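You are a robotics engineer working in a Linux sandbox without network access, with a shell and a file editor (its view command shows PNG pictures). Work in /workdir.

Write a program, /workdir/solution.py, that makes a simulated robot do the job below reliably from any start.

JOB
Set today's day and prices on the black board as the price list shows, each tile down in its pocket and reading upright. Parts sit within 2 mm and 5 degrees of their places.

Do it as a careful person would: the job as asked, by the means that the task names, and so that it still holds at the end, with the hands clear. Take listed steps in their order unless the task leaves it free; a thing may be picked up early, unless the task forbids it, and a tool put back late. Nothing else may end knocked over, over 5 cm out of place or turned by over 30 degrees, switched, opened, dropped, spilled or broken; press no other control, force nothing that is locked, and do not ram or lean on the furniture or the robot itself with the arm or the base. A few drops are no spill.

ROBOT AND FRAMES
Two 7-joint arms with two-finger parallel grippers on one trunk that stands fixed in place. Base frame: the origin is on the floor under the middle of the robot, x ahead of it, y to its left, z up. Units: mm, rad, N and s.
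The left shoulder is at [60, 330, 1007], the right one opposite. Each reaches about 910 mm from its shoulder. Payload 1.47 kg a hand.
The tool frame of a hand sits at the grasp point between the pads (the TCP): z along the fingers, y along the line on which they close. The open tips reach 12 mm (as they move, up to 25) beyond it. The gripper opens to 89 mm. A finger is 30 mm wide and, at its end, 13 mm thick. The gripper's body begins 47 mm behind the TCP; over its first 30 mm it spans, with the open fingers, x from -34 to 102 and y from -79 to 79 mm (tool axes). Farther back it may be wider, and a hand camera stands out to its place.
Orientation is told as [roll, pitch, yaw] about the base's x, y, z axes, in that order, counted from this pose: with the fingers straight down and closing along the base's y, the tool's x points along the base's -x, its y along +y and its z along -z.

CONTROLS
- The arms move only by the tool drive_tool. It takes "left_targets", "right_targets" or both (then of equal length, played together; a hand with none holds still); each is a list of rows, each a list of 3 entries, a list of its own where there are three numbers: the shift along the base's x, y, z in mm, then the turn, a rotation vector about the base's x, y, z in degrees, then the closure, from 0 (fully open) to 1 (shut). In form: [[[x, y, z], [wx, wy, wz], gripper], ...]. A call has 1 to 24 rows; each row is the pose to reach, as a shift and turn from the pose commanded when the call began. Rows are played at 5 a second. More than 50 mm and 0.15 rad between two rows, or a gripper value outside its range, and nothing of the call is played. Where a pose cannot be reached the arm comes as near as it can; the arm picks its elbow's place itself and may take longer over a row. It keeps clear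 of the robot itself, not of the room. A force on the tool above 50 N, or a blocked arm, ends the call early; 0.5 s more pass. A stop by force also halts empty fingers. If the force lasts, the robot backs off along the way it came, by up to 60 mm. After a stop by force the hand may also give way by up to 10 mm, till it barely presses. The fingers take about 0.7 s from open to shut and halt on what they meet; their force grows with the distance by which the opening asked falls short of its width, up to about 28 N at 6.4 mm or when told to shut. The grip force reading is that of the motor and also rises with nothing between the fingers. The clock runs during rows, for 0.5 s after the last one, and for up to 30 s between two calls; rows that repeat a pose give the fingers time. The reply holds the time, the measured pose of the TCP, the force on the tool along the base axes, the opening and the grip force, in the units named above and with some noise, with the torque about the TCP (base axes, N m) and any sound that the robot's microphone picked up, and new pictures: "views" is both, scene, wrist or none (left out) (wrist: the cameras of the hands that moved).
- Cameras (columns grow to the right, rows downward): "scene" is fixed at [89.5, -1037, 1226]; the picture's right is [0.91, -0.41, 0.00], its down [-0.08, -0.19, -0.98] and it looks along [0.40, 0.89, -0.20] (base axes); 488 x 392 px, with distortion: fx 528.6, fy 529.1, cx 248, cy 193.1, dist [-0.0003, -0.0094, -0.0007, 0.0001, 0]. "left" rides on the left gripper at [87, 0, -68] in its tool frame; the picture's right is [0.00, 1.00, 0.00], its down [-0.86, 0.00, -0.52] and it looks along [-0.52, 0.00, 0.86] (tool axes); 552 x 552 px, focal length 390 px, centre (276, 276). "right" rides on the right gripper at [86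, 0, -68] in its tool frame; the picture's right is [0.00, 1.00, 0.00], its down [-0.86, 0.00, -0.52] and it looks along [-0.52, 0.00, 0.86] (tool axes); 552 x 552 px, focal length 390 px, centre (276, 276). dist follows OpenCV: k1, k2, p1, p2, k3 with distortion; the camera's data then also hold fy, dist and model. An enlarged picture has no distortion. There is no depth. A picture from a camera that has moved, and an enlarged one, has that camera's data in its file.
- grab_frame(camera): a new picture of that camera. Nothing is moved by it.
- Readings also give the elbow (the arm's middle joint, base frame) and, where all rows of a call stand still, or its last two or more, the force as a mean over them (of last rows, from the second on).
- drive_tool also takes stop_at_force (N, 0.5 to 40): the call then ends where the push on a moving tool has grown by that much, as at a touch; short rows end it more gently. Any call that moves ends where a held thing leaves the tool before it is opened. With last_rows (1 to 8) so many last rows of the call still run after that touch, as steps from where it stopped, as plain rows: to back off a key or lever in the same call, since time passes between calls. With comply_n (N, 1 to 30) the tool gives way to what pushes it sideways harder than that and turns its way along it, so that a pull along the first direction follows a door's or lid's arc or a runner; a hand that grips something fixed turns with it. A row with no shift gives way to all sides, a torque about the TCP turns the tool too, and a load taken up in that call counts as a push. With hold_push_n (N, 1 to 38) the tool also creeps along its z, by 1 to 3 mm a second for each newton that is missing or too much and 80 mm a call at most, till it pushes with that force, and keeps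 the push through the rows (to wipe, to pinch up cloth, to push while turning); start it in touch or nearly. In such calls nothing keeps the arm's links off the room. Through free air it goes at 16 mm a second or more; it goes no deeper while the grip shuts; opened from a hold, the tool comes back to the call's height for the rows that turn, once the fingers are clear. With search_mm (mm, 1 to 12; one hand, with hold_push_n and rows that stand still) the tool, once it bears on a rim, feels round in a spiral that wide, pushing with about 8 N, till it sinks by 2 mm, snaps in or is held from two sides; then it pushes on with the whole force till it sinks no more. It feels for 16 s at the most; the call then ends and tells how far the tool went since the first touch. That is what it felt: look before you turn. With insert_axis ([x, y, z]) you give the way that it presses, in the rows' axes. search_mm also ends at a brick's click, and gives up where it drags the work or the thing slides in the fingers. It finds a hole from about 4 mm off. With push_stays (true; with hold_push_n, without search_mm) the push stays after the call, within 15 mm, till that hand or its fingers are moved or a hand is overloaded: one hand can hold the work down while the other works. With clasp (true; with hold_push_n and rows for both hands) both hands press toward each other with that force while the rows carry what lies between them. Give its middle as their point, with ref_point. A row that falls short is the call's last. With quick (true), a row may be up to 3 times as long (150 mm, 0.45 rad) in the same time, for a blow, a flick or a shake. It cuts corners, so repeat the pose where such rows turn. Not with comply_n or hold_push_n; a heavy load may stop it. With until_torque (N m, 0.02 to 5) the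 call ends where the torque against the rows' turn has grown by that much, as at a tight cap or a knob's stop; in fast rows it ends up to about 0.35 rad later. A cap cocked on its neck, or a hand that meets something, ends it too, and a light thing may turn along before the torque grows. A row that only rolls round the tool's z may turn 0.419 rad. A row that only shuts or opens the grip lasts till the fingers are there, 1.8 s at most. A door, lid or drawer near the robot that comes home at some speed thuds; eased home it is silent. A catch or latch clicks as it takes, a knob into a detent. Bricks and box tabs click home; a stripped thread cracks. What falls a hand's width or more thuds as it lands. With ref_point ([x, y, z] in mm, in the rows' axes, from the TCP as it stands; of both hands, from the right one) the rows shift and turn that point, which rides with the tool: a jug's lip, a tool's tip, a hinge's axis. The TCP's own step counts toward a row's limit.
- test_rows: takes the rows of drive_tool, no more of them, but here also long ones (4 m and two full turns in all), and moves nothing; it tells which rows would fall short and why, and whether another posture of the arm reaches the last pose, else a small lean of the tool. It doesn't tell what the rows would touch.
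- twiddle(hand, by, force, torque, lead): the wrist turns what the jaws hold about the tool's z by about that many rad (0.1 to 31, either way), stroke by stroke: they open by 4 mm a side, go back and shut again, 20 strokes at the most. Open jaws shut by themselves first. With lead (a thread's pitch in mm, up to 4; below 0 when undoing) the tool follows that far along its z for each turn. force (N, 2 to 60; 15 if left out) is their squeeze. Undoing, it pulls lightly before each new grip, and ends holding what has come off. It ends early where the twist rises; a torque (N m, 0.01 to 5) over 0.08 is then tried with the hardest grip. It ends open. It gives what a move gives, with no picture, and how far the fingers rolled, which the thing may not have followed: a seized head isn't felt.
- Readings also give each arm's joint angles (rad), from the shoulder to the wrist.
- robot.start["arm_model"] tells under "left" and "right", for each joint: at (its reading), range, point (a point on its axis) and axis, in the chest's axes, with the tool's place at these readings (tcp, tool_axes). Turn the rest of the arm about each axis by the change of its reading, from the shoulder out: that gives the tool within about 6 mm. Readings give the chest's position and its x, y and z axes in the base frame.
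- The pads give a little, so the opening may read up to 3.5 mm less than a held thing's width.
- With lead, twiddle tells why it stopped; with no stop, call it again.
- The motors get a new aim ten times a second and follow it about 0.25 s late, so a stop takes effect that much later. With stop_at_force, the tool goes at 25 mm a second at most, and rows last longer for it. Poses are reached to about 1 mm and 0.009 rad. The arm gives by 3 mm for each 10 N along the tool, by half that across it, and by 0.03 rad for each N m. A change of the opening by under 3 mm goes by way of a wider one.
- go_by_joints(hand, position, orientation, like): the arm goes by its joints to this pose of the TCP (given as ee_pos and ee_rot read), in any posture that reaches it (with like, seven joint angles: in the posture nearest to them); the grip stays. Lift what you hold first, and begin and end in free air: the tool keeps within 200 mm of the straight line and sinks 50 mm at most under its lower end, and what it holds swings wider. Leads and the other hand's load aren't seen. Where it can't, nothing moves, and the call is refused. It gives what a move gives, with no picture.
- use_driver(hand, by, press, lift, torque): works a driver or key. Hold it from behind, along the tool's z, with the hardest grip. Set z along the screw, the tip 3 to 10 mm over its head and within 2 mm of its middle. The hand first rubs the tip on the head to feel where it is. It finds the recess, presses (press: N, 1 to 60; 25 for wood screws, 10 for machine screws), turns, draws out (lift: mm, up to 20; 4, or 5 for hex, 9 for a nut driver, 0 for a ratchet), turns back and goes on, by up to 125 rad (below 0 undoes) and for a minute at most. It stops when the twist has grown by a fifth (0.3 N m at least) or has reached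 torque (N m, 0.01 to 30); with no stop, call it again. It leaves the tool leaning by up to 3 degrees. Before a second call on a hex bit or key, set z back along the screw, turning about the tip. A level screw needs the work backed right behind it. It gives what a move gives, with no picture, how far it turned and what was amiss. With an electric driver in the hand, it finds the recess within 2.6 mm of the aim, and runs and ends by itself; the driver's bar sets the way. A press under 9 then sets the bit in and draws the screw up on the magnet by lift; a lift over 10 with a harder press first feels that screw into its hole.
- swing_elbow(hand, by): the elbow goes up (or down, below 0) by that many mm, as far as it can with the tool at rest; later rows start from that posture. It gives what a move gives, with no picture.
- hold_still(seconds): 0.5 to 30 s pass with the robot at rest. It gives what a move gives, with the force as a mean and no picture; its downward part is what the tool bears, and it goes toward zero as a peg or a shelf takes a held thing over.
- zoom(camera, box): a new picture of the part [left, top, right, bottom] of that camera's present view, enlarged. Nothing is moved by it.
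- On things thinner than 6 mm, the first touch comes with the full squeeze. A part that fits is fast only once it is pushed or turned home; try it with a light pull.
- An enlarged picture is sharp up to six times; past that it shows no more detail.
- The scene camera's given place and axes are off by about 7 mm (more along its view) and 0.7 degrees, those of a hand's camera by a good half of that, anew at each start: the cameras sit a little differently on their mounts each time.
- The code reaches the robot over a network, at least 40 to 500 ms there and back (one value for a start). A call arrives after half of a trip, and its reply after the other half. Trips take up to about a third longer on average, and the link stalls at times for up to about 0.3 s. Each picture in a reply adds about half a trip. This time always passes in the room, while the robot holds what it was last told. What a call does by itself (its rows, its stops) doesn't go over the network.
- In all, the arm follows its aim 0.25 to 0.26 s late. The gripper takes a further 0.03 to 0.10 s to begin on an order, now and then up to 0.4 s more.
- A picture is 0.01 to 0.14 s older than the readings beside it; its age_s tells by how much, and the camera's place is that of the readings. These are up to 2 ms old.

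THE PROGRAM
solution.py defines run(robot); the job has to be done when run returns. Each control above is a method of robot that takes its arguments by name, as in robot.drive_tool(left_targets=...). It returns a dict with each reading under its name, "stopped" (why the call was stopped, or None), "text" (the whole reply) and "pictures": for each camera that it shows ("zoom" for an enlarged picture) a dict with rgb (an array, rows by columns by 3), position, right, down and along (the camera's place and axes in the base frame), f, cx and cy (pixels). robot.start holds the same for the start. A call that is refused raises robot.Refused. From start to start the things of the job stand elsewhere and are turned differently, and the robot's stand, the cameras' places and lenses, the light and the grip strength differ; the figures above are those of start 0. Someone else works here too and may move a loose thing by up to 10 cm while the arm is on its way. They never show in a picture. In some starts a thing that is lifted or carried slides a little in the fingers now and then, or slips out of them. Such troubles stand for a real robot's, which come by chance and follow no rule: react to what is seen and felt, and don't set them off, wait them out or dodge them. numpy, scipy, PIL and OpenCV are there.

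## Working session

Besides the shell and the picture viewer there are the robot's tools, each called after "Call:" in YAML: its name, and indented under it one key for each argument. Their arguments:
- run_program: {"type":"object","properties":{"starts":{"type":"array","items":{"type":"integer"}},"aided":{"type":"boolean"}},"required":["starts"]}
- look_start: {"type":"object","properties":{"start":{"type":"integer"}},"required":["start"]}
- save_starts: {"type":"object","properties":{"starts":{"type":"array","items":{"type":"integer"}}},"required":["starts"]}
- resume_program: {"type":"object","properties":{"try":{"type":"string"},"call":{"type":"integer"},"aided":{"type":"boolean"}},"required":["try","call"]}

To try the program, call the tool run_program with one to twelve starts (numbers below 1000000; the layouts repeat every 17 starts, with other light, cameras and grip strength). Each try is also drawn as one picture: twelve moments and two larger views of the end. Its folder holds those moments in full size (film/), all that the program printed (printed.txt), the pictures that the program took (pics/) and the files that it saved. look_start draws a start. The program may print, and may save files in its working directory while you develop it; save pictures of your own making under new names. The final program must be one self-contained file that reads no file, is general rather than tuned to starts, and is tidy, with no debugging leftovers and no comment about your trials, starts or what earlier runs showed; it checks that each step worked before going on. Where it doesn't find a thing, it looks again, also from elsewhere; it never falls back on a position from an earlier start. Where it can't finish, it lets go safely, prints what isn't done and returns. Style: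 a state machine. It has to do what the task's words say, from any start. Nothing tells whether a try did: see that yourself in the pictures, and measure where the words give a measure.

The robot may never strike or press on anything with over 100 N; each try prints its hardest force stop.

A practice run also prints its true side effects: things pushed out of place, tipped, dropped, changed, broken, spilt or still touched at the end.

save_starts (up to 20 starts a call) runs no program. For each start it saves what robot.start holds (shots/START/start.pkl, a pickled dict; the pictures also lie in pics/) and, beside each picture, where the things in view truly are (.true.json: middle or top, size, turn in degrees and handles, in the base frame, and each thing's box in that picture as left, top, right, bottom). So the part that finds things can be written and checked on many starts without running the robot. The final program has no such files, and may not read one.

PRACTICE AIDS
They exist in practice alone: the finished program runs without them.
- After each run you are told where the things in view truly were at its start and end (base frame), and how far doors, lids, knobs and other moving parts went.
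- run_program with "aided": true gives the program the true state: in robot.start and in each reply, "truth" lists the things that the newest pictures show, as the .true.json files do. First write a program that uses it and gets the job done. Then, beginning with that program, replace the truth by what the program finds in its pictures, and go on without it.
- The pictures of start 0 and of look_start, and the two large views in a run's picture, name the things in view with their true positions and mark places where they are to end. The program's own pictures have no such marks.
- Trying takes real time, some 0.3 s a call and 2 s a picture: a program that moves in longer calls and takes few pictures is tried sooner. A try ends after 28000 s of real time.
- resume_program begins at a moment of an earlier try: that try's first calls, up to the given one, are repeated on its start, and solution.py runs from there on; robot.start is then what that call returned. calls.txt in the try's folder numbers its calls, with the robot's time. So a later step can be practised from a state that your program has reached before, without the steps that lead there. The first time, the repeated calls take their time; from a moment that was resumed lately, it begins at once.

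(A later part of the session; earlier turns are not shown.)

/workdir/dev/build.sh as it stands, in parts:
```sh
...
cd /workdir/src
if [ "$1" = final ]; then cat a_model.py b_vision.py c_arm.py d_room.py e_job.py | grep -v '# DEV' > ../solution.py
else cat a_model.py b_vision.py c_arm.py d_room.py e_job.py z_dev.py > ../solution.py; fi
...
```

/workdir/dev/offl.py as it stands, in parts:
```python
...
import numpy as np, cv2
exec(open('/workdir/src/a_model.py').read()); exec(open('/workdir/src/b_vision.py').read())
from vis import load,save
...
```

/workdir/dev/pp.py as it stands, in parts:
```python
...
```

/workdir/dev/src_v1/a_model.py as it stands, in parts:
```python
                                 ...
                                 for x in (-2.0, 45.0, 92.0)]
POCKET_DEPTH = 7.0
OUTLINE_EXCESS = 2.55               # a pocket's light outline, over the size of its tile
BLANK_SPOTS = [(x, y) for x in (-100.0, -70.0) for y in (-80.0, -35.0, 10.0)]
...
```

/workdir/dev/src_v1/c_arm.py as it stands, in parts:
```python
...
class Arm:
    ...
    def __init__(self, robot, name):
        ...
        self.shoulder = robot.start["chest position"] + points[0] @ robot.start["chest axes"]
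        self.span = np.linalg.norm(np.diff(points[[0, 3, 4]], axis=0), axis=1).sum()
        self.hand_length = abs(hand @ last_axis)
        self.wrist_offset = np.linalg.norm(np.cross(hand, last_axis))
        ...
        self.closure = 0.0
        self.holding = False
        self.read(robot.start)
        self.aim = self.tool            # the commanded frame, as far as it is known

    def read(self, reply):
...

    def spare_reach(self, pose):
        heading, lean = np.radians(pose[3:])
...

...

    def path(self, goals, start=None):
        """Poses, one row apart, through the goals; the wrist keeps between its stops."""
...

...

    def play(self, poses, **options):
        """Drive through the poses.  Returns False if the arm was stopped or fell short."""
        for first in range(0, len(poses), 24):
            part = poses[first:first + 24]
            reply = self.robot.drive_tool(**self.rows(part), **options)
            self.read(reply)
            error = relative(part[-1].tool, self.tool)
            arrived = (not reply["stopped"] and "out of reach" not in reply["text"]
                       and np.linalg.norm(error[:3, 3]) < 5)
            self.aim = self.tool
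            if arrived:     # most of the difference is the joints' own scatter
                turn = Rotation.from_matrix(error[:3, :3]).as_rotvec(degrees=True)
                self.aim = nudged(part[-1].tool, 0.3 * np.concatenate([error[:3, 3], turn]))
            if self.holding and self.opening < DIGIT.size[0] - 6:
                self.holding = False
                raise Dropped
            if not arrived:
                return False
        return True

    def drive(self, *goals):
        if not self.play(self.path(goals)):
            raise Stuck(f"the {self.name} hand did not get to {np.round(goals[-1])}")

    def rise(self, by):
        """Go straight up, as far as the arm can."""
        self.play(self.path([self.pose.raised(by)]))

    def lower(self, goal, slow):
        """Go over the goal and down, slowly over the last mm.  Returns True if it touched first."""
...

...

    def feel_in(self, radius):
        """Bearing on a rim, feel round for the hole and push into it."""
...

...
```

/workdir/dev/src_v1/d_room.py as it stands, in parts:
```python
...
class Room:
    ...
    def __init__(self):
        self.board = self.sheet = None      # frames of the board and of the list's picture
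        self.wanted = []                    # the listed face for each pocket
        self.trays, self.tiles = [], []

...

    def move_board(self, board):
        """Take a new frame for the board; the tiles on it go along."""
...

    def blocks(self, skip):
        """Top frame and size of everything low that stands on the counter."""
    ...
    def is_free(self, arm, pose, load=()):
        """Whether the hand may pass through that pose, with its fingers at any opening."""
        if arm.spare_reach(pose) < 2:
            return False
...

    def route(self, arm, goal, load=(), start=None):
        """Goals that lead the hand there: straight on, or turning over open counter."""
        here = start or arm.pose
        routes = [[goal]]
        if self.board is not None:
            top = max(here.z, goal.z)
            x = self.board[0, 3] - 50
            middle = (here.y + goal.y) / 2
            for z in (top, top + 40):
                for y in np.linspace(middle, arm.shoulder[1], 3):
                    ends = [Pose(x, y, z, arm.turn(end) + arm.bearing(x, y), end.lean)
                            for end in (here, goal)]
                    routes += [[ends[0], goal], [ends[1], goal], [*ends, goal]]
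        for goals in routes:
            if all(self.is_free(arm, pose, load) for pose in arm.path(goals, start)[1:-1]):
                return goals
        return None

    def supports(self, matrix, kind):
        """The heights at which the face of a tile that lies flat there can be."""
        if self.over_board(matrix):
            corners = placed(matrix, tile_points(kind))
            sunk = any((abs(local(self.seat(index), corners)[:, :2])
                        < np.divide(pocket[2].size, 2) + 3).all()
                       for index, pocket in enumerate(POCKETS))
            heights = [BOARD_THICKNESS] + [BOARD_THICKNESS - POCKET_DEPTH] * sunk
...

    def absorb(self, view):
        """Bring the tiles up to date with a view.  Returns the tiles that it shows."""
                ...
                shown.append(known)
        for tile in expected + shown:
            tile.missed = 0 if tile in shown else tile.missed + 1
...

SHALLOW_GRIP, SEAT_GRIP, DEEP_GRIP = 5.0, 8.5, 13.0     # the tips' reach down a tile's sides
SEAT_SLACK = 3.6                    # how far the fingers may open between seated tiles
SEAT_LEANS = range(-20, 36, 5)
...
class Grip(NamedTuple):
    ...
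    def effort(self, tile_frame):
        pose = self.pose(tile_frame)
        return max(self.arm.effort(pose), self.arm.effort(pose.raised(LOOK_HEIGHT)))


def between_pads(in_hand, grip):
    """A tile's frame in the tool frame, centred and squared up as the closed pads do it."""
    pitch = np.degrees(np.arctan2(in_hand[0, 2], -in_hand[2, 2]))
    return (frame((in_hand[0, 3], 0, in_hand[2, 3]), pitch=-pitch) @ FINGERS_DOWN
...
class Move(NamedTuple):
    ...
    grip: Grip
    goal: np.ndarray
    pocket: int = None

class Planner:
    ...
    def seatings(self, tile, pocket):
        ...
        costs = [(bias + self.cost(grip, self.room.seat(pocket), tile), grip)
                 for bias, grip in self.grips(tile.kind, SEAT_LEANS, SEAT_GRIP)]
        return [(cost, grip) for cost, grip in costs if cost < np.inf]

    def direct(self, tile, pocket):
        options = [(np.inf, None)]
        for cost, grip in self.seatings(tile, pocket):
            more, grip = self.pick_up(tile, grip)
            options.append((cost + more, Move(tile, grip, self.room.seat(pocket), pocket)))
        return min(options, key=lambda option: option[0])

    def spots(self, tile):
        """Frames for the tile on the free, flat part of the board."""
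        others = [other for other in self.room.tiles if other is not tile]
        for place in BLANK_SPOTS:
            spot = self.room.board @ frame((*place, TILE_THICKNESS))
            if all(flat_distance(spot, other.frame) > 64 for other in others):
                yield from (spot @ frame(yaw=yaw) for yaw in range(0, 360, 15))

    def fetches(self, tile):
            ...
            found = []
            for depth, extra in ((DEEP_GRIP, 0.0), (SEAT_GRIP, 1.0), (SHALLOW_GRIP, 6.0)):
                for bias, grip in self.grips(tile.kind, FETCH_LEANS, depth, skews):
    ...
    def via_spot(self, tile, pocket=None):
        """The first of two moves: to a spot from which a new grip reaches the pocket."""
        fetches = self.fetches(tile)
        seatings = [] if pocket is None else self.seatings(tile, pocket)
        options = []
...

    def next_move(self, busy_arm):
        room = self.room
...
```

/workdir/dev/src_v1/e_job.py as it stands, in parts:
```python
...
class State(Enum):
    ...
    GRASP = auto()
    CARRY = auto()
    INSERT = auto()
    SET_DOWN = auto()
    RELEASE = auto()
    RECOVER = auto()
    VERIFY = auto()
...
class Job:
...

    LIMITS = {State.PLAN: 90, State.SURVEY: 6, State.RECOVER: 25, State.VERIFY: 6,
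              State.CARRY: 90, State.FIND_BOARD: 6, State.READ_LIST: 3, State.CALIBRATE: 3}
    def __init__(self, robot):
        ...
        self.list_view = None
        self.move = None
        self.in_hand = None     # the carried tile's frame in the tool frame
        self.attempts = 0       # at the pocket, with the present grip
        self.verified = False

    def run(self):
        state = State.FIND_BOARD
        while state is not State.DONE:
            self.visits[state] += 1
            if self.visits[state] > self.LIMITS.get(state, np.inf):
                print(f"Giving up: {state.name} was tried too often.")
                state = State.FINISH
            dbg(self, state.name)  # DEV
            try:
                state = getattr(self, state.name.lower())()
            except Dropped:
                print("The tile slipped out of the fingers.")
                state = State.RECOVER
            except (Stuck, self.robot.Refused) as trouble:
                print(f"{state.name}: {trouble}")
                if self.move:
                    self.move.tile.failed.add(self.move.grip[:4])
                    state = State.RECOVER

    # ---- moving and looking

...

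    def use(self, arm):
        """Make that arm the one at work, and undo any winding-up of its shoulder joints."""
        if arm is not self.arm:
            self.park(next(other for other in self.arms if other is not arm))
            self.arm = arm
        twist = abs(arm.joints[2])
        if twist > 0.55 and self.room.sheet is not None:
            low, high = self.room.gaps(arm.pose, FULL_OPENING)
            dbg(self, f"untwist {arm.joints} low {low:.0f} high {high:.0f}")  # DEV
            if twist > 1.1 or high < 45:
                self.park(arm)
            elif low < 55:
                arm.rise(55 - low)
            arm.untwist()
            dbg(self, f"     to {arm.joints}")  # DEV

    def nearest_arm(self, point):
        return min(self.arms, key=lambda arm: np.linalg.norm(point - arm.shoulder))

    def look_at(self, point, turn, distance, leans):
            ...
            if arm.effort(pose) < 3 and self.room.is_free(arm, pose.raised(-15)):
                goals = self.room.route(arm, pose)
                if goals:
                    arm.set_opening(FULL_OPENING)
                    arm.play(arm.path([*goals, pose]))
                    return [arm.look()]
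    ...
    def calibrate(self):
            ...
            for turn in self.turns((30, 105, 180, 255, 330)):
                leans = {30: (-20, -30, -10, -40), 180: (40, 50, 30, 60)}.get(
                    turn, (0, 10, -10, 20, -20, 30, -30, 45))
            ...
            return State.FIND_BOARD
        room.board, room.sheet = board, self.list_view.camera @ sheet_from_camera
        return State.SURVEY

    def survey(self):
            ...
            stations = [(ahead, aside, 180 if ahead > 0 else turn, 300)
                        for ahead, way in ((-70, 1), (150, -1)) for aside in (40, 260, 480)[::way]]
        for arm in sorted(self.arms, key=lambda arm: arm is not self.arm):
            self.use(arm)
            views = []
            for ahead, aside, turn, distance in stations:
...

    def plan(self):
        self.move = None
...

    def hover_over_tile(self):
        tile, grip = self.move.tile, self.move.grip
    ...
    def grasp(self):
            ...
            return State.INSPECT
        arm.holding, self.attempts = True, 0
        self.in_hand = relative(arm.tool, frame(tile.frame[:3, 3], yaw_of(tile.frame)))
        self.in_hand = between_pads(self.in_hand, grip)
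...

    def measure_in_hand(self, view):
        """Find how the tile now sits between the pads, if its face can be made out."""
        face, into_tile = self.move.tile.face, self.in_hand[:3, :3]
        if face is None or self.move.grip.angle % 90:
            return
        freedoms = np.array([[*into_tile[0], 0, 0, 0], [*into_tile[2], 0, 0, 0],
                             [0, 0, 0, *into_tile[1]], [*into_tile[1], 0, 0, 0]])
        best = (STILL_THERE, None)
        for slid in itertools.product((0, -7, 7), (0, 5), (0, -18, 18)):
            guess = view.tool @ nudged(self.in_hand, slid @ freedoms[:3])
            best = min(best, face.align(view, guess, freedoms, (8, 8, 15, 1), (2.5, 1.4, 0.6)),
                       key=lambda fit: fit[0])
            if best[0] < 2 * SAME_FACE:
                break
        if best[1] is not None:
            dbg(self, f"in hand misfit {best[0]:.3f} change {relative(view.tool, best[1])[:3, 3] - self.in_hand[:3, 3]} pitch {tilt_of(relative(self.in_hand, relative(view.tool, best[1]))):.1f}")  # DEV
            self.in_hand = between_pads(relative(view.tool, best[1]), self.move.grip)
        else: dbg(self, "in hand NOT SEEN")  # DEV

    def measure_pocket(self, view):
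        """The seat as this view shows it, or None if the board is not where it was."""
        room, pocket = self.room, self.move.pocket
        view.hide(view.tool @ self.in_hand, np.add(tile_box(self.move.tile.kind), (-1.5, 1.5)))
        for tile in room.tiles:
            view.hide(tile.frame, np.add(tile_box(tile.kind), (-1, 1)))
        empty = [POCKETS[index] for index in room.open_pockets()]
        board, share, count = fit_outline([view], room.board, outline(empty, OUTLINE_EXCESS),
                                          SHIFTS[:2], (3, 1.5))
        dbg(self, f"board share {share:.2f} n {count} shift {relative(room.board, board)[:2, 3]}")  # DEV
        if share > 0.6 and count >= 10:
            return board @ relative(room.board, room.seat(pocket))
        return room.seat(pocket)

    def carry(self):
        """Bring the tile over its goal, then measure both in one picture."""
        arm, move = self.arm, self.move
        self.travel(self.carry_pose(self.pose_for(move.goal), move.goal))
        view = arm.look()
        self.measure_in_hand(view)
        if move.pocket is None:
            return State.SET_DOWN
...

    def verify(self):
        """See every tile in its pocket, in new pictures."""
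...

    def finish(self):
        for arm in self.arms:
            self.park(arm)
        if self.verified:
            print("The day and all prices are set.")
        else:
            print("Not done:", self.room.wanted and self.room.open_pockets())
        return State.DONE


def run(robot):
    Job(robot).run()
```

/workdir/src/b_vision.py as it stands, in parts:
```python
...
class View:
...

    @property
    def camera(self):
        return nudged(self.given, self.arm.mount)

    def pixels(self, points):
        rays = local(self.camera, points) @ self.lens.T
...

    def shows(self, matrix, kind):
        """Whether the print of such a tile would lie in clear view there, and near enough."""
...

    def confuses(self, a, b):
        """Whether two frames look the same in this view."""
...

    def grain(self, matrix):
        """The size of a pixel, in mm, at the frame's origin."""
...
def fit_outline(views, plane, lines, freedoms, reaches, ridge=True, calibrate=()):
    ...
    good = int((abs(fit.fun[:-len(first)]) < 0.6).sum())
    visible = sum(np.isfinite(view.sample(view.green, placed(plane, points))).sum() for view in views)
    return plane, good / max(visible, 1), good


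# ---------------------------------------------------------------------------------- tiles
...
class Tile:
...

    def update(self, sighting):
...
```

```bash
cd /workdir; python3 - <<'E'
def edit(p,*pairs):
    s=open(p).read()
    for a,b in pairs:
        if isinstance(a,tuple):
            i=s.index(a[0]); j=s.index(a[1],i); s=s[:i]+b+s[j:]
        else:
            assert s.count(a)==1,(p,a,s.count(a)); s=s.replace(a,b)
    open(p,'w').write(s)

edit('src/b_vision.py',
('''    def shows(self, matrix, kind):''','''    def count_visible(self, points):
        return int(np.isfinite(self.sample(self.green, points)).sum())

    def shows(self, matrix, kind):'''),
(('    def confuses(self, a, b):','    def grain(self'),'''    def separation(self, a, b):
        """How far apart two frames appear, in mm across the line of sight."""
        return np.linalg.norm(self.pixels(a[:3, 3]) - self.pixels(b[:3, 3])) * self.grain(a)

    def confuses(self, a, b):
        """Whether two frames look the same in this view."""
        return self.separation(a, b) < 2.5 and abs(wrapped(yaw_of(a) - yaw_of(b))) < 4

'''),
('''    visible = sum(np.isfinite(view.sample(view.green, placed(plane, points))).sum() for view in views)
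    return plane, good / max(visible, 1), good

''','''    visible = sum(view.count_visible(placed(plane, points)) for view in views)
    return plane, good / max(visible, 1), good


class Lettering:
    """The board's own print, by which it is found again when it has been pushed."""

    SCALE = 2.0     # px/mm

    def __init__(self, views, board):
        flats = [np.ma.masked_array(*self.flatten(view, board, BOARD_SIZE)) for view in views]
        x, y = grid(BOARD_SIZE, self.SCALE)
        repeating = (x > -25) & ((y < 62) | (x > 42))       # the pockets all look alike
        self.points, self.looks = self.marks(np.ma.median(flats, 0).filled(0), repeating)

    def flatten(self, view, board, size):
        """The board's plane seen square on, and which part of that is hidden."""
        flat, clear = (view.flat(layer, board, size, self.SCALE)
                       for layer in (view.green, view.clear))
        return flat, clear < 0.99

    def marks(self, flat, hidden):
        """The places of a flat picture's distinctive marks, and their descriptors."""
        keys, looks = cv2.SIFT_create().detectAndCompute(flat.astype(np.uint8), np.uint8(~hidden))
        pixels = np.reshape([key.pt for key in keys], (-1, 2)) + 0.5
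        return (pixels - np.divide(flat.shape[::-1], 2)) * (1, -1) / self.SCALE, looks

    def locate(self, view, board):
        """How far the view shows the print from its place, and the board's frame by it.

        Returns None if too little of the print is in sight."""
        points, looks = self.marks(*self.flatten(view, board, np.add(BOARD_SIZE, 260)))
        matches = cv2.BFMatcher().knnMatch(looks, self.looks, k=2) if len(points) else []
        pairs = np.unique([[*self.points[best.trainIdx], *points[best.queryIdx]]
                           for best, second in matches if best.distance < 0.8 * second.distance],
                          axis=0)
        if len(pairs) < 12:
            return None
        _, agree = cv2.estimateAffinePartial2D(pairs[:, :2].copy(), pairs[:, 2:].copy(),
                                               ransacReprojThreshold=1.0)
        if agree.sum() < 12:
            return None
        was, now = np.split(pairs[agree.ravel() > 0], 2, axis=1)
        turn = np.angle(np.vdot((was - was.mean(0)) @ (1, 1j), (now - now.mean(0)) @ (1, 1j)), True)
        return (np.linalg.norm(now - was, axis=1).mean(),
                board @ frame((*now.mean(0), 0), turn) @ frame((*-was.mean(0), 0)))

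'''),
('''    def update(self, sighting):''','''    @property
    def bar(self):
        return self.frame @ frame((0, self.kind.bar[2], 0))

    def update(self, sighting):'''),
('''        bars = [view.pixels(placed(tile.frame, (0, tile.kind.bar[2]))) for tile in tiles]
        if bars and np.linalg.norm(view.on_plane(bars, level) - middle, axis=1).min() < 8:
            continue
''','''        bar = level @ frame((*middle, 0), direction)
        if any(view.separation(tile.bar, bar) < 7 for tile in tiles):
            continue
'''),
('''        guesses = [level @ frame((*middle, 0), direction + turn) @ frame((0, -kind.bar[2], 0))
                   for turn in (0, 180)]
''','''        guesses = [bar @ frame(yaw=turn) @ frame((0, -kind.bar[2], 0)) for turn in (0, 180)]
'''),
)

edit('src/c_arm.py',
('''        self.span = np.linalg.norm(np.diff(points[[0, 3, 4]], axis=0), axis=1).sum()
''','''        self.upper, self.fore = np.linalg.norm(np.diff(points[[0, 3, 4]], axis=0), axis=1)
        self.kink = np.arccos(abs((points[4] - points[3]) @ model["axis"][4]) / self.fore)
'''),
('''        self.holding = False
        self.read(robot.start)
''','''        self.holding = False
        self.stopped = None             # why the last motion was stopped, if it was
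        self.read(robot.start)
'''),
(('    def spare_reach(self, pose):','    def path(self'),'''    def posture(self, pose):
        """The reach to spare and the bend of the wrist, with the elbow above the arm."""
        heading, lean = np.radians(pose[3:])
        along = -np.array([np.sin(lean) * np.cos(heading), np.sin(lean) * np.sin(heading),
                           np.cos(lean)])
        flange = pose[:3] - self.hand_length * along - self.shoulder
        across = flange - (flange @ along) * along
        wrist = flange - self.wrist_offset * across / np.linalg.norm(across)
        reach = np.linalg.norm(wrist)
        cosine = (self.fore ** 2 + reach ** 2 - self.upper ** 2) / (2 * self.fore * reach)
        forearm = np.arcsin(wrist[2] / reach) - np.arccos(min(cosine, 1.0)) - self.kink
        fingers = np.arctan2(along[2], along[:2] @ wrist[:2] / np.hypot(*wrist[:2]))
        return self.upper + self.fore - reach, np.degrees(forearm - fingers)

    def effort(self, pose):
        """A cost that grows near the limits of the arm and is infinite beyond them."""
        spare, bend = self.posture(pose)
        from_stop = 180 - abs(self.turn(pose) - 180)
        if spare < 4 or bend < 3 or from_stop < 8:
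            return np.inf
        return ((max(0.0, 30 - spare) / 14) ** 2 + (max(0.0, 18 - bend) / 8) ** 2
                + (max(0.0, 25 - from_stop) / 14) ** 2)

'''),
(('    def play(self, poses','    def drive(self'),'''    def play(self, poses, **options):
        """Drive through the poses.  Returns False if the arm was stopped or fell short."""
        for first in range(0, len(poses), 24):
            part = poses[first:first + 24]
            reply = self.robot.drive_tool(**self.rows(part), **options)
            self.stopped = reply["stopped"]
            self.read(reply)
            error = relative(part[-1].tool, self.tool)
            miss = np.linalg.norm(error[:3, 3])
            arrived = not self.stopped and "out of reach" not in reply["text"] and miss < 10
            self.aim = self.tool
            if arrived and miss < 2:        # mostly the scatter of the joints
                turn = Rotation.from_matrix(error[:3, :3]).as_rotvec(degrees=True)
                self.aim = nudged(part[-1].tool, 0.3 * np.concatenate([error[:3, 3], turn]))
            self.check_hold()
            if not arrived:
                return False
        return True

    def check_hold(self):
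        if self.holding and "left the tool" in (self.stopped or ""):
            self.read(self.robot.hold_still(seconds=0.6))
        if self.holding and self.opening < DIGIT.size[0] - 6:
            self.holding = False
            raise Dropped("the tile slipped out of the fingers")

'''),
(('    def lower(self, goal','    def feel_in(self'),'''    def lower(self, goal, slow, force=4):
        """Go over the goal and down, slowly over the last mm.  Returns True if it touched."""
        height = max(self.pose.z - goal.z, 1.0)
        slow = min(slow, height)
        heights = [*np.linspace(height, slow, 2 + int((height - slow) / 12))[1:],
                   *np.linspace(slow, 0, 2 + min(int(slow / 1.1), 12))[1:]]
        poses = self.path([goal.raised(height)]) + [goal.raised(up) for up in heights]
        if not self.play(poses, stop_at_force=force) and not self.stopped:
            raise Stuck(f"the {self.name} hand did not get down to {np.round(goal)}")
        return bool(self.stopped)

    @property
    def twist(self):
        """How far the joints are wound up from the posture with the elbow above the arm."""
        flipped = self.joints[5] < -0.1 or abs(self.joints[4]) > 1.6
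        return np.pi if flipped else abs(self.joints[2])

    def untwist(self):
        """Take the posture with the elbow above the arm, at the same pose."""
        first, bend, last = np.radians([self.swing * self.bearing(*self.position[:2]),
                                        self.posture(self.pose)[1],
                                        self.spin * (self.turn(self.pose) - 180)]).tolist()
        like = [first, 0.0, 0.0, self.joints[3], 0.0, bend, last]
        with suppress(self.robot.Refused):
            self.read(self.robot.go_by_joints(hand=self.name, position=list(self.position),
                                              orientation=list(self.orientation), like=like))
            self.aim = self.tool

'''),
)

edit('src/d_room.py',
('''        self.wanted = []                    # the listed face for each pocket
''','''        self.lettering = None
        self.wanted = []                    # the listed face for each pocket
'''),
(('    def move_board(self, board):','    def blocks(self'),'''    def track_board(self, view):
        """Follow the board, with the tiles on it.  Returns whether the view shows where it is."""
        view.hide(self.sheet, LIST_BOX)
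        found = self.lettering.locate(view, self.board)
        if found and found[0] > 1 + 4 * view.grain(self.board):
            dbg(self, f"BOARD MOVED {found[0]:.1f} {desc(relative(self.board, found[1]))}")  # DEV
            for tile in self.tiles:
                if self.over_board(tile.frame):
                    tile.frame = found[1] @ relative(self.board, tile.frame)
            self.board = found[1]
        return found is not None

'''),
('''        if arm.spare_reach(pose) < 2:''','''        if arm.posture(pose)[0] < 2:'''),
(('    def route(self, arm','    def supports(self'),'''    def route(self, arm, goal, load=(), start=None):
        """Goals that lead the hand there: straight on, or turning over open counter.

        A way on which the wrist stays bent is preferred, as a straight one may flip."""
        here = start or arm.pose
        routes = [[goal]]
        if self.board is not None:
            top, x = max(here.z, goal.z), self.board[0, 3] - 50
            for z, y in itertools.product((top, top + 40),
                                          np.linspace((here.y + goal.y) / 2, arm.shoulder[1], 3)):
                ends = [Pose(x, y, z, arm.turn(end) + arm.bearing(x, y), np.clip(end.lean, -20, 20))
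                        for end in (here, goal)]
                routes += [[ends[0], goal], [ends[1], goal], [*ends, goal]]
        enough = min(13, arm.posture(here)[1], arm.posture(goal)[1]) - 1
        best = (-np.inf, None)
        for goals in routes:
            poses = arm.path(goals, start)
            bend = min(arm.posture(pose)[1] for pose in poses)
            if bend > best[0] and all(self.is_free(arm, pose, load) for pose in poses[1:-1]):
                best = (bend, goals)
                if bend > enough:
                    break
        return best[1]

'''),
(('    def absorb(self, view):','        for tile in expected + shown'),'''    def identify(self, view, new):
        """The known tile that a sighting is of, or None."""
        for tile in sorted(self.tiles, key=lambda tile: flat_distance(tile.frame, new.frame)):
            unread = tile.face is None or new.face is None
            if (flat_distance(tile.frame, new.frame) < 20
                    or unread and view.separation(tile.bar, new.bar) < 8):
                return tile
        return None

    def absorb(self, view):
        """Bring the board and the tiles up to date with a view.  Returns the tiles in it."""
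        self.track_board(view)
        expected = [tile for tile in self.tiles if view.shows(tile.frame, tile.kind)]
        shown = []
        for new in spot_tiles(view, dict.fromkeys(self.wanted), self.counter + 22, expected):
            if new in expected:
                shown.append(new)
                continue
            new.frame = self.grounded(view, new)
            known = self.identify(view, new)
            if known is None:
                self.tiles.append(new)
                shown.append(new)
            elif new.face or not known.face:
                if (new.grain < 1.2 * known.grain or new.face is not known.face
                        or not view.confuses(known.frame, new.frame)):
                    known.update(new)
                shown.append(known)
'''),
('''SHALLOW_GRIP, SEAT_GRIP, DEEP_GRIP = 5.0, 8.5, 13.0     # the tips' reach down a tile's sides
''','''# How far the finger tips reach down a tile's sides, and what each depth costs.
SEAT_DEPTHS = {10.0: 0.0, 8.5: 1.5}
FETCH_DEPTHS = {13.0: 0.0, 8.5: 1.5, 5.0: 6.0}
'''),
('''        return max(self.arm.effort(pose), self.arm.effort(pose.raised(LOOK_HEIGHT)))
''','''        return max(self.arm.effort(pose), self.arm.effort(pose.raised(LOOK_HEIGHT)))

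    def turning(self, a, b):
        """The cost of turning the wrist to carry the tile from one frame to the other."""
        return abs(self.arm.turn(self.pose(a)) - self.arm.turn(self.pose(b))) / 200
'''),
('''    goal: np.ndarray
    pocket''','''    place: np.ndarray       # where it is to lie, in the board's frame
    pocket'''),
('''self.grips(tile.kind, SEAT_LEANS, SEAT_GRIP)]''','''self.grips(tile.kind, SEAT_LEANS, max(SEAT_DEPTHS))]'''),
(('    def direct(self, tile','    def spots(self'),'''    def direct(self, tile, pocket):
        """The cost of taking the tile to the pocket with one grip, and that move."""
        seat = self.room.seat(pocket)
        options = [(np.inf, None)]
        for cost, seating in self.seatings(tile, pocket):
            for depth, extra in SEAT_DEPTHS.items():
                more, grip = self.pick_up(tile, seating._replace(depth=depth))
                if more < np.inf:
                    options.append((cost + extra + more + grip.turning(tile.frame, seat),
                                    Move(tile, grip, relative(self.room.board, seat), pocket)))
                    break
        return min(options, key=lambda option: option[0])

'''),
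('''((DEEP_GRIP, 0.0), (SEAT_GRIP, 1.0), (SHALLOW_GRIP, 6.0)):''','''FETCH_DEPTHS.items():'''),
(('        fetches = self.fetches(tile)\n','    def next_move('),'''        legs = [(self.fetches(tile), tile.frame)]
        if pocket is not None:
            legs.append((self.seatings(tile, pocket), self.room.seat(pocket)))
        options = []
        for spot in self.spots(tile):
            chosen = [min(((cost + grip.effort(spot) + grip.turning(spot, end), grip)
                           for cost, grip in choices),
                          key=lambda leg: leg[0], default=(np.inf, None)) for choices, end in legs]
            options.append((sum(cost for cost, _ in chosen), spot, [grip for _, grip in chosen]))
        for cost, spot, grips in sorted(options, key=lambda option: option[0]):
            if cost < np.inf and all(self.cost(grip._replace(slack=12.0), spot, tile) < np.inf
                                     for grip in grips):
                return Move(tile, grips[0], relative(self.room.board, spot))
        return None

'''),
)
E
grep -n "def cost" -A10 src/d_room.py
```

```text
282:    def cost(self, grip, tile_frame, tile):
283-        """What it costs to hold the tile there with that grip and to open the fingers."""
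284-        effort = grip.effort(tile_frame)
285-        if effort == np.inf:
286-            return np.inf
287-        low, high = self.room.gaps(grip.pose(tile_frame), grip.width + grip.slack, skip=tile)
288-        if low < 0.3 or high < 12:
289-            return np.inf
290-        return effort + 0.4 * max(0.0, 2 - low) + (max(0.0, 30 - high) / 15) ** 2
291-
292-    def grips(self, kind, leans, depth, skews=(0,)):
```

```bash
cd /workdir; cat > dev/ed.py <<'E'
def edit(p,*pairs):
    p='/workdir/src/'+p
    s=open(p).read()
    for a,b in pairs:
        if isinstance(a,tuple):
            i=s.index(a[0]); j=s.index(a[1],i); s=s[:i]+b+s[j:]
        else:
            assert s.count(a)==1,(p,a,s.count(a)); s=s.replace(a,b)
    open(p,'w').write(s)
E
cd dev; python3 - <<'E'
from ed import edit
edit('e_job.py',
('''    CARRY = auto()
    INSERT = auto()
''','''    CARRY = auto()
    RELOCATE = auto()
    INSERT = auto()
    PUT_ASIDE = auto()
'''),
(('    LIMITS = {','    def __init__'),'''    LIMITS = {State.FIND_BOARD: 6, State.READ_LIST: 3, State.CALIBRATE: 3, State.SURVEY: 6,
              State.RECOVER: 25, State.VERIFY: 6}
    USUAL_LIMIT = 90

'''),
(('        self.move = None\n        self.in_hand','    # ---- moving and looking'),'''        self.move = None
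        self.goal = None        # the frame that the carried tile is to get
        self.in_hand = None     # the carried tile's frame in the tool frame
        self.tries = Counter()  # visits of each state since the tile was gripped
        self.verified = False

    def run(self):
        state = State.FIND_BOARD
        while state is not State.DONE:
            self.visits[state] += 1
            self.tries[state] += 1
            if self.visits[state] > self.LIMITS.get(state, self.USUAL_LIMIT):
                print(f"Giving up: {state.name} was tried too often.")
                state = State.FINISH
            dbg(self, state.name)  # DEV
            try:
                state = getattr(self, state.name.lower())()
            except (Dropped, Stuck, self.robot.Refused) as trouble:
                print(f"{state.name}: {trouble}")
                if self.move:
                    self.move.tile.failed.add(self.move.grip[:4])
                    state = State.PUT_ASIDE if self.arm.holding else State.RECOVER

'''),
(('    def use(self, arm):','    def nearest_arm'),'''    def use(self, arm):
        """Make that arm the one at work, and undo any winding-up of its joints."""
        if self.arm and self.arm.holding:
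            return
        if arm is not self.arm:
            self.park(next(other for other in self.arms if other is not arm))
            self.arm = arm
        if arm.twist > 0.55 and self.room.sheet is not None:
            low, high = self.room.gaps(arm.pose, FULL_OPENING)
            dbg(self, f"untwist {arm.joints} low {low:.0f} high {high:.0f}")  # DEV
            if arm.twist > 1.1 or high < 45:
                self.park(arm)
            elif low < 55:
                arm.rise(55 - low)
            arm.untwist()
            dbg(self, f"     to {arm.joints}")  # DEV

'''),
('''                goals = self.room.route(arm, pose)
                if goals:
                    arm.set_opening(FULL_OPENING)
''','''                goals = self.room.route(arm, pose, self.load)
                if goals:
                    arm.set_opening(0 if arm.holding else FULL_OPENING)
'''),
('180: (40, 50, 30, 60)','180: (30, 20, 40, 10, 50)'),
('''        room.board, room.sheet = board, self.list_view.camera @ sheet_from_camera
''','''        room.board, room.sheet = board, self.list_view.camera @ sheet_from_camera
        room.lettering = Lettering(views, board)
'''),
('''                        for ahead, way in ((-70, 1), (150, -1)) for aside in (40, 260, 480)[::way]]
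''','''                        for ahead, way in ((-70, 1), (150, -1)) for aside in (40, 260, 480)[::way]]
        for tile in room.tiles:
            tile.failed = set()
'''),
(('    def plan(self):','    def hover_over_tile'),'''    def is_feasible(self, move):
        """Whether there are clear ways for the whole move, and the arm can follow them."""
        room, tile, arm = self.room, move.tile, move.grip.arm
        goal = room.board @ move.place
        pick, put = move.grip.pose(tile.frame), move.grip.pose(goal)
        lifted = self.carry_pose(pick, tile.frame)
        load = placed(relative(pick.tool, tile.frame), tile_points(tile.kind))
        there = room.route(arm, pick.raised(LOOK_HEIGHT))
        across = room.route(arm, self.carry_pose(put, goal), load, lifted)
        dbg(self, f"try {arm.name} {move.grip[2:]} tile {tile.face and room.wanted.index(tile.face)} {desc(tile.frame)} -> pocket {move.pocket} {desc(goal)} routes {there and len(there)} {across and len(across)}")  # DEV
        return there and across and arm.can_follow(arm.path([*there, pick, lifted, *across, put]))

    def plan(self):
        self.move = None
        if not self.room.open_pockets():
            return State.VERIFY
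        while move := self.planner.next_move(self.arm):
            self.use(move.grip.arm)
            if self.is_feasible(move):
                self.move = move
                return State.APPROACH
            move.tile.failed.add(move.grip[:4])
        return State.SURVEY

'''),
('''        arm.holding, self.attempts = True, 0
''','''        arm.holding, self.tries = True, Counter()
'''),
(('    def measure_in_hand(self','    def verify(self'),'''    def measure_in_hand(self, view):
        """Find how the tile now sits between the pads, if its face can be made out."""
        face = self.move.tile.face
        if face is None or self.move.grip.angle % 90:
            return
        x, y, z = self.in_hand[:3, :3]          # the tool's axes, in the tile's frame
        freedoms = np.block([[np.array([x, z, y]), np.zeros((3, 3))], [np.zeros(3), y]])
        near = [(0, 0), (0, 3), (0, 6), (0, 9), (0, -3), (4, 0), (8, 0), (-6, 0)]
        far = itertools.product(range(-18, 19, 3), range(-3, 10, 3))
        for slides, doubts in ((near, (1, 8, 1, 2)), (far, (4, 8, 1, 15))):
            guess = min((view.tool @ nudged(self.in_hand, slide @ freedoms[:2]) for slide in slides),
                        key=lambda guess: np.square(face.misfit(view, guess, 1.6)).sum())
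            _, guess = face.align(view, guess, freedoms[1:3], doubts[1:3], (1.6,))
            misfit, seen = face.align(view, guess, freedoms, doubts, (0.6,))
            dbg(self, f"in hand misfit {misfit:.3f} change {relative(view.tool, seen)[:3, 3] - self.in_hand[:3, 3]} pitch {tilt_of(relative(self.in_hand, relative(view.tool, seen))):.1f}" + " NOT SEEN" * (misfit > STILL_THERE))  # DEV
            if misfit < STILL_THERE:
                self.in_hand = between_pads(relative(view.tool, seen), self.move.grip)
                return

    def measure_pocket(self, view):
        """Correct the goal by the outlines in the view.  Returns False if they are not there."""
        room = self.room
        view.hide(view.tool @ self.in_hand, np.add(tile_box(self.move.tile.kind), (-1.5, 1.5)))
        for tile in room.tiles:
            view.hide(tile.frame, np.add(tile_box(tile.kind), (-1, 1)))
        lines = outline([POCKETS[index] for index in room.open_pockets()], OUTLINE_EXCESS)
        board, share, count = fit_outline([view], room.board, lines, SHIFTS[:2], (3, 1.5))
        dbg(self, f"board share {share:.2f} n {count} shift {relative(room.board, board)[:2, 3]}")  # DEV
        if share > 0.6 and count >= 10:
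            self.goal = board @ self.move.place
        return share > 0.45 or view.count_visible(placed(room.board, lines[0])) < 14

    def carry(self):
        """Bring the tile over its goal, then measure both in one picture."""
        arm, room, move, board = self.arm, self.room, self.move, self.room.board
        self.goal = board @ move.place
        self.travel(self.carry_pose(self.pose_for(self.goal), self.goal))
        view = arm.look()
        self.measure_in_hand(view)
        located = room.track_board(view)
        if room.board is not board and self.tries[State.CARRY] < 8:
            return State.CARRY
        if move.pocket is None:
            return State.SET_DOWN
        if not (self.measure_pocket(view) or located or self.tries[State.RELOCATE]):
            return State.RELOCATE
        pose = self.pose_for(self.goal)
        if arm.effort(pose) == np.inf or min(room.gaps(pose.raised(2.5), move.grip.width)) < -1:
            raise Stuck("the tile sits too awkwardly in the fingers for its pocket")
        return State.INSERT

    def relocate(self):
        """The pocket is not where it should be: look at the whole board again."""
        for view in self.look_around(self.room.board[:3, 3], 280):
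            if self.room.track_board(view):
                break
        return State.CARRY

    def underside(self):
        """The height of the carried tile's underside above the board."""
        return (self.arm.tool @ self.in_hand)[2, 3] - TILE_THICKNESS - self.room.board[2, 3]

    def insert(self):
        """Lower the tile into its pocket; where it meets the rim, feel for the way in."""
        arm = self.arm
        arm.lower(self.pose_for(self.goal).raised(-1.5), POCKET_DEPTH + 4.5, force=7)
        height = self.underside()
        dbg(self, f"lowered touched {bool(arm.stopped)} underside {height:.1f} off {arm.tool[:2, 3] - self.pose_for(self.goal)[:2]}")  # DEV
        if -4 <= height < 4:
            arm.feel_in(3)
            dbg(self, f"searched underside {self.underside():.1f} off {arm.tool[:2, 3] - self.pose_for(self.goal)[:2]}")  # DEV
        if self.underside() < max(-4, min(height, 4) - 4):
            return State.RELEASE
        print("The tile did not go into its pocket.")
        arm.rise(max(CARRY_HEIGHT - self.underside(), 12))
        return {1: State.CARRY, 2: State.RELOCATE}.get(self.tries[State.INSERT], State.PUT_ASIDE)

    def put_aside(self):
        """The carried tile cannot go where it should: choose where to leave it for a new grip."""
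        arm, room, tile = self.arm, self.room, self.move.tile

        def awkwardness(spot):
            pose = self.pose_for(spot)
            return arm.effort(pose) + abs(arm.turn(pose) - arm.turn(arm.pose)) / 100

        spots = [spot for spot in sorted(self.planner.spots(tile), key=awkwardness)[:1]
                 if awkwardness(spot) < np.inf] + [tile.frame]
        if self.tries[State.PUT_ASIDE] > len(spots):
            self.let_go()
            return State.RECOVER
        place = relative(room.board, spots[self.tries[State.PUT_ASIDE] - 1])
        self.move = self.move._replace(place=place, pocket=None)
        return State.CARRY

    def let_go(self):
        """Lower the carried tile straight down until it rests on something, and open."""
        arm = self.arm
        with suppress(Stuck, Dropped):
            arm.lower(arm.pose.raised(-self.underside() - BOARD_THICKNESS - 4), 40)
        arm.work_fingers(max(arm.opening, self.move.grip.width) + 8)
        arm.rise(LOOK_HEIGHT)

    def set_down(self):
        """Lower the tile till it is felt to rest."""
        for below in (4, 14):
            if self.arm.lower(self.pose_for(self.goal).raised(-below), 10):
                dbg(self, f"set down underside {self.underside():.1f}")  # DEV
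                return State.RELEASE
        raise Stuck("the tile found nothing to rest on")

    def release(self):
        """Open, withdraw and see how the tile lies."""
        arm, tile = self.arm, self.move.tile
        tile.frame, tile.grain, tile.failed = self.goal, np.inf, set()
        self.room.tiles.append(tile)
        arm.work_fingers(arm.opening + (10 if self.move.pocket is None else SEAT_SLACK))
        arm.rise(LOOK_HEIGHT)
        shown = self.room.absorb(arm.look())
        dbg(self, f"released seen {tile in shown} {desc(relative(self.goal, tile.frame))} misfit {tile.misfit:.3f}")  # DEV
        return State.PLAN if tile in shown else State.RECOVER

    def recover(self):
        """After a slip, a blocked move or an unseen release: get clear and see what lies below."""
        arm = self.arm
        below = np.array([*arm.tool[:2, 3], self.room.counter + TILE_THICKNESS])
        arm.rise(max(self.room.board[2, 3] + 90 - arm.pose.z, 10))
        for view in itertools.islice(self.look_around(below, 240), 3):
            self.room.absorb(view)
        dbg_tiles(self)  # DEV
        return State.PLAN

'''),
(('    def finish(self):','def run(robot)'),'''    def finish(self):
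        """Let go of anything still held, take the hands away and tell how things stand."""
        troubles = Dropped, Stuck, self.robot.Refused
        if self.arm and self.arm.holding:
            with suppress(*troubles):
                self.let_go()
        for arm in self.arms:
            with suppress(*troubles):
                self.park(arm)
        if self.verified:
            print("The day and all prices are set.")
        else:
            pockets = self.room.open_pockets() if self.room.wanted else range(len(POCKETS))
            print("Not done:", ", ".join(POCKET_NAMES[pocket] for pocket in pockets)
                  or "the last check of the board")
        return State.DONE


'''),
)
edit('a_model.py',
('''POCKET_DEPTH = 7.0
''','''POCKET_NAMES = ["the day"] + [f"digit {digit} of price {price}" for price in "123" for digit in "123"]
POCKET_DEPTH = 7.0
'''))
E
cd ..; dev/build.sh; cat > /tmp/lt.py <<'E'
import sys; sys.path.insert(0,'/workdir/dev')
from lg import *
rows=[]
for d in allruns('009','01')[int(sys.argv[1])::2]:
    s=S(d); board=s.states[min(i for i,st in s.states.items() if 'survey' in st['stack'])]['board']
    lt=Lettering([s.view(i) for i,st in s.states.items() if 'calibrate' in st['stack']],board); t0=time.time();k=0
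    rng=np.random.default_rng(0)
    for i,st in s.states.items():
        what=[x for x in st['stack'] if x in('carry','release','approach','survey','verify','inspect')]
        if not what: continue
        v=s.view(i); v.hide(st['sheet'],LIST_BOX); f=lt.locate(v,board); k+=1
        off=board@frame((*rng.uniform(-70,70,2),0),rng.uniform(-15,15)); g=lt.locate(v,off)
        e=lambda f:np.linalg.norm(placed(f[1],(45,-26))-placed(board,(45,-26))) if f else np.nan
        rows.append((s.name,i,what[0],v.grain(board),f[0] if f else np.nan,e(f),e(g)))
print((time.time()-t0)/k/2,len(lt.points))
pickle.dump(rows,open(f'/tmp/lt{sys.argv[1]}.pkl','wb'))
E
python3 /tmp/lt.py 0 & python3 /tmp/lt.py 1; wait; python3 - <<'E'
import pickle,numpy as np
np.set_printoptions(suppress=True,precision=2)
R=pickle.load(open('/tmp/lt0.pkl','rb'))+pickle.load(open('/tmp/lt1.pkl','rb'))
for w in('carry','release','approach','survey','verify','inspect'):
    A=np.array([r[3:] for r in R if r[2]==w]); print(w,len(A),'found',np.isfinite(A[:,1:]).mean(0),'disp',np.nanpercentile(A[:,1],(50,90,100)),'err',np.nanpercentile(A[:,2],(50,90,100)),'err moved',np.nanpercentile(A[:,3],(50,90,100)))
print([(r[0],r[1],r[2],*np.round(r[3:],1).tolist()) for r in R if r[4]>1+4*r[3]])
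E
```

```text
1702 ../solution.py
0.4480829821076504 419
0.40413340330123904 268
carry 193 found [0.56 0.56 0.54] disp [0.47 1.34 2.28] err [0.45 1.49 2.61] err moved [0.46 1.38 2.33]
release 188 found [0.64 0.64 0.65] disp [0.46 1.08 1.8 ] err [0.43 1.43 2.26] err moved [0.43 1.43 2.21]
approach 194 found [0.1 0.1 0.1] disp [ 0.54  1.11 35.5 ] err [ 0.5   1.24 41.26] err moved [0.51 0.91 1.49]
survey 102 found [0.18 0.18 0.17] disp [0.67 1.35 2.14] err [0.72 1.49 2.46] err moved [0.72 1.49 2.21]
verify 25 found [1. 1. 1.] disp [0.35 0.63 1.07] err [0.3  0.71 1.2 ] err moved [0.29 0.69 1.26]
inspect 13 found [0.15 0.15 0.15] disp [0.31 0.33 0.34] err [0.2  0.22 0.22] err moved [0.2  0.22 0.22]
[('010_start2', 57, 'approach', 0.6, 35.5, 41.3, nan)]
```

```bash
cd /workdir; cat > /tmp/l2.py <<'E'
import sys; sys.path.insert(0,'/workdir/dev')
from lg import *
s=S('010_start2'); board=s.states[min(i for i,st in s.states.items() if 'survey' in st['stack'])]['board']
lt=Lettering([s.view(i) for i,st in s.states.items() if 'calibrate' in st['stack']],board)
v=s.view(57); v.hide(s.states[57]['sheet'],LIST_BOX)
points, looks = lt.marks(*lt.flatten(v, board, np.add(BOARD_SIZE, 260)))
matches = cv2.BFMatcher().knnMatch(looks, lt.looks, k=2)
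pairs = np.unique([[*lt.points[best.trainIdx], *points[best.queryIdx]] for best, second in matches if best.distance < 0.8 * second.distance],axis=0)
M, agree = cv2.estimateAffinePartial2D(pairs[:, :2].copy(), pairs[:, 2:].copy(), ransacReprojThreshold=1.0)
print(M,len(pairs),pairs[agree.ravel()>0]); print([t for t in s.truth(57) if 'board' in t['name']],desc(board))
E
python3 /tmp/l2.py; python3 dev/pp.py /tmp/a.png 010_start2:57
```

```text
[[  0.95  -0.1  -44.4 ]
 [  0.1    0.95   5.84]] 40 [[ -90.29  -81.   -122.16  -80.59]
 [ -89.66  -76.48 -121.77  -75.93]
 [ -87.08  -79.32 -119.31  -78.79]
 [ -86.34  -81.81 -118.31  -81.17]
 [ -83.94  -79.85 -116.08  -79.07]
 [ -83.9   -83.17 -115.76  -82.28]
 [ -68.16  -30.92 -107.18  -30.34]
 [ -65.24  -23.09 -104.34  -22.77]
 [ -63.37  -26.83 -102.39  -26.12]
 [ -61.21  -20.16 -100.12  -19.53]
 [ -59.07  -26.85  -97.78  -26.26]
 [ -57.01  -23.39  -95.99  -22.69]]
[{'name': 'black price board', 'centre': [597.0, 28.0, 849.0], 'size': [280.0, 235.0, 19.0], 'yaw': 88.0, 'tilt': 0, 'foot_top_z': [840.0, 859.0]}] (596.1 27.1 859.3 y87.7 t0.0)
```

View /tmp/a.png

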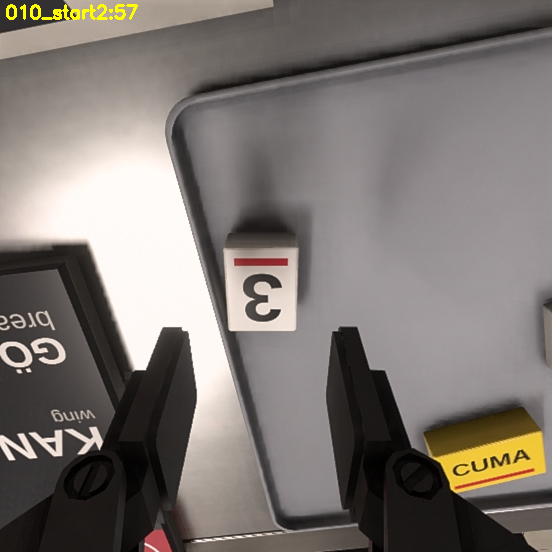

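```bash
cd /workdir/dev; python3 - <<'E'
from ed import edit
edit('b_vision.py',
(('        if len(pairs) < 12:','        was, now = np.split'),'''        if len(pairs) < 16:
            return None
        warp, agree = cv2.estimateAffinePartial2D(pairs[:, :2].copy(), pairs[:, 2:].copy(),
                                                  ransacReprojThreshold=1.0)
        if agree.sum() < 16 or abs(np.hypot(*warp[0, :2]) - 1) > 0.025:
            return None
'''),
(('        turn = np.angle(np.vdot','        return (np.linalg.norm(now'),'''        turn = yaw_of(warp)
'''))
E
cd ..; dev/build.sh; python3 /tmp/lt.py 0 & python3 /tmp/lt.py 1; wait; python3 - <<'E'
import pickle,numpy as np
np.set_printoptions(suppress=True,precision=2)
R=pickle.load(open('/tmp/lt0.pkl','rb'))+pickle.load(open('/tmp/lt1.pkl','rb'))
for w in('carry','release','approach','survey','verify','inspect'):
    A=np.array([r[3:] for r in R if r[2]==w]); print(w,len(A),'found',np.isfinite(A[:,1:]).mean(0),'disp',np.nanpercentile(A[:,1],(50,90,100)),'err',np.nanpercentile(A[:,2],(50,90,100)),'err moved',np.nanpercentile(A[:,3],(50,90,100)))
print([(r[0],r[1],r[2],*np.round(r[3:],1).tolist()) for r in R if r[4]>1+4*r[3]])
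E
```

```text
1702 ../solution.py
0.5039313588031503 419
0.4571803003549576 268
carry 193 found [0.44 0.44 0.43] disp [0.48 1.44 2.28] err [0.44 1.45 2.31] err moved [0.46 1.39 2.33]
release 188 found [0.53 0.53 0.52] disp [0.43 1.08 1.8 ] err [0.38 1.43 2.26] err moved [0.4  1.45 2.21]
approach 194 found [0.09 0.09 0.09] disp [0.52 0.97 1.67] err [0.43 0.92 1.51] err moved [0.51 0.94 1.49]
survey 102 found [0.09 0.09 0.09] disp [0.67 1.41 2.14] err [0.72 1.31 2.46] err moved [0.73 1.25 2.21]
verify 25 found [1. 1. 1.] disp [0.35 0.63 1.07] err [0.3  0.71 1.2 ] err moved [0.29 0.69 1.26]
inspect 13 found [0.15 0.15 0.15] disp [0.31 0.33 0.34] err [0.2  0.22 0.22] err moved [0.2  0.22 0.22]
[]
```

```bash
cd /workdir/dev; python3 - <<'E'
from ed import edit
edit('d_room.py',('found[0] > 1 + 4 * view.grain(self.board)','found[0] > max(2.5, 4 * view.grain(self.board))'))
E
./build.sh
```

```text
1702 ../solution.py
```

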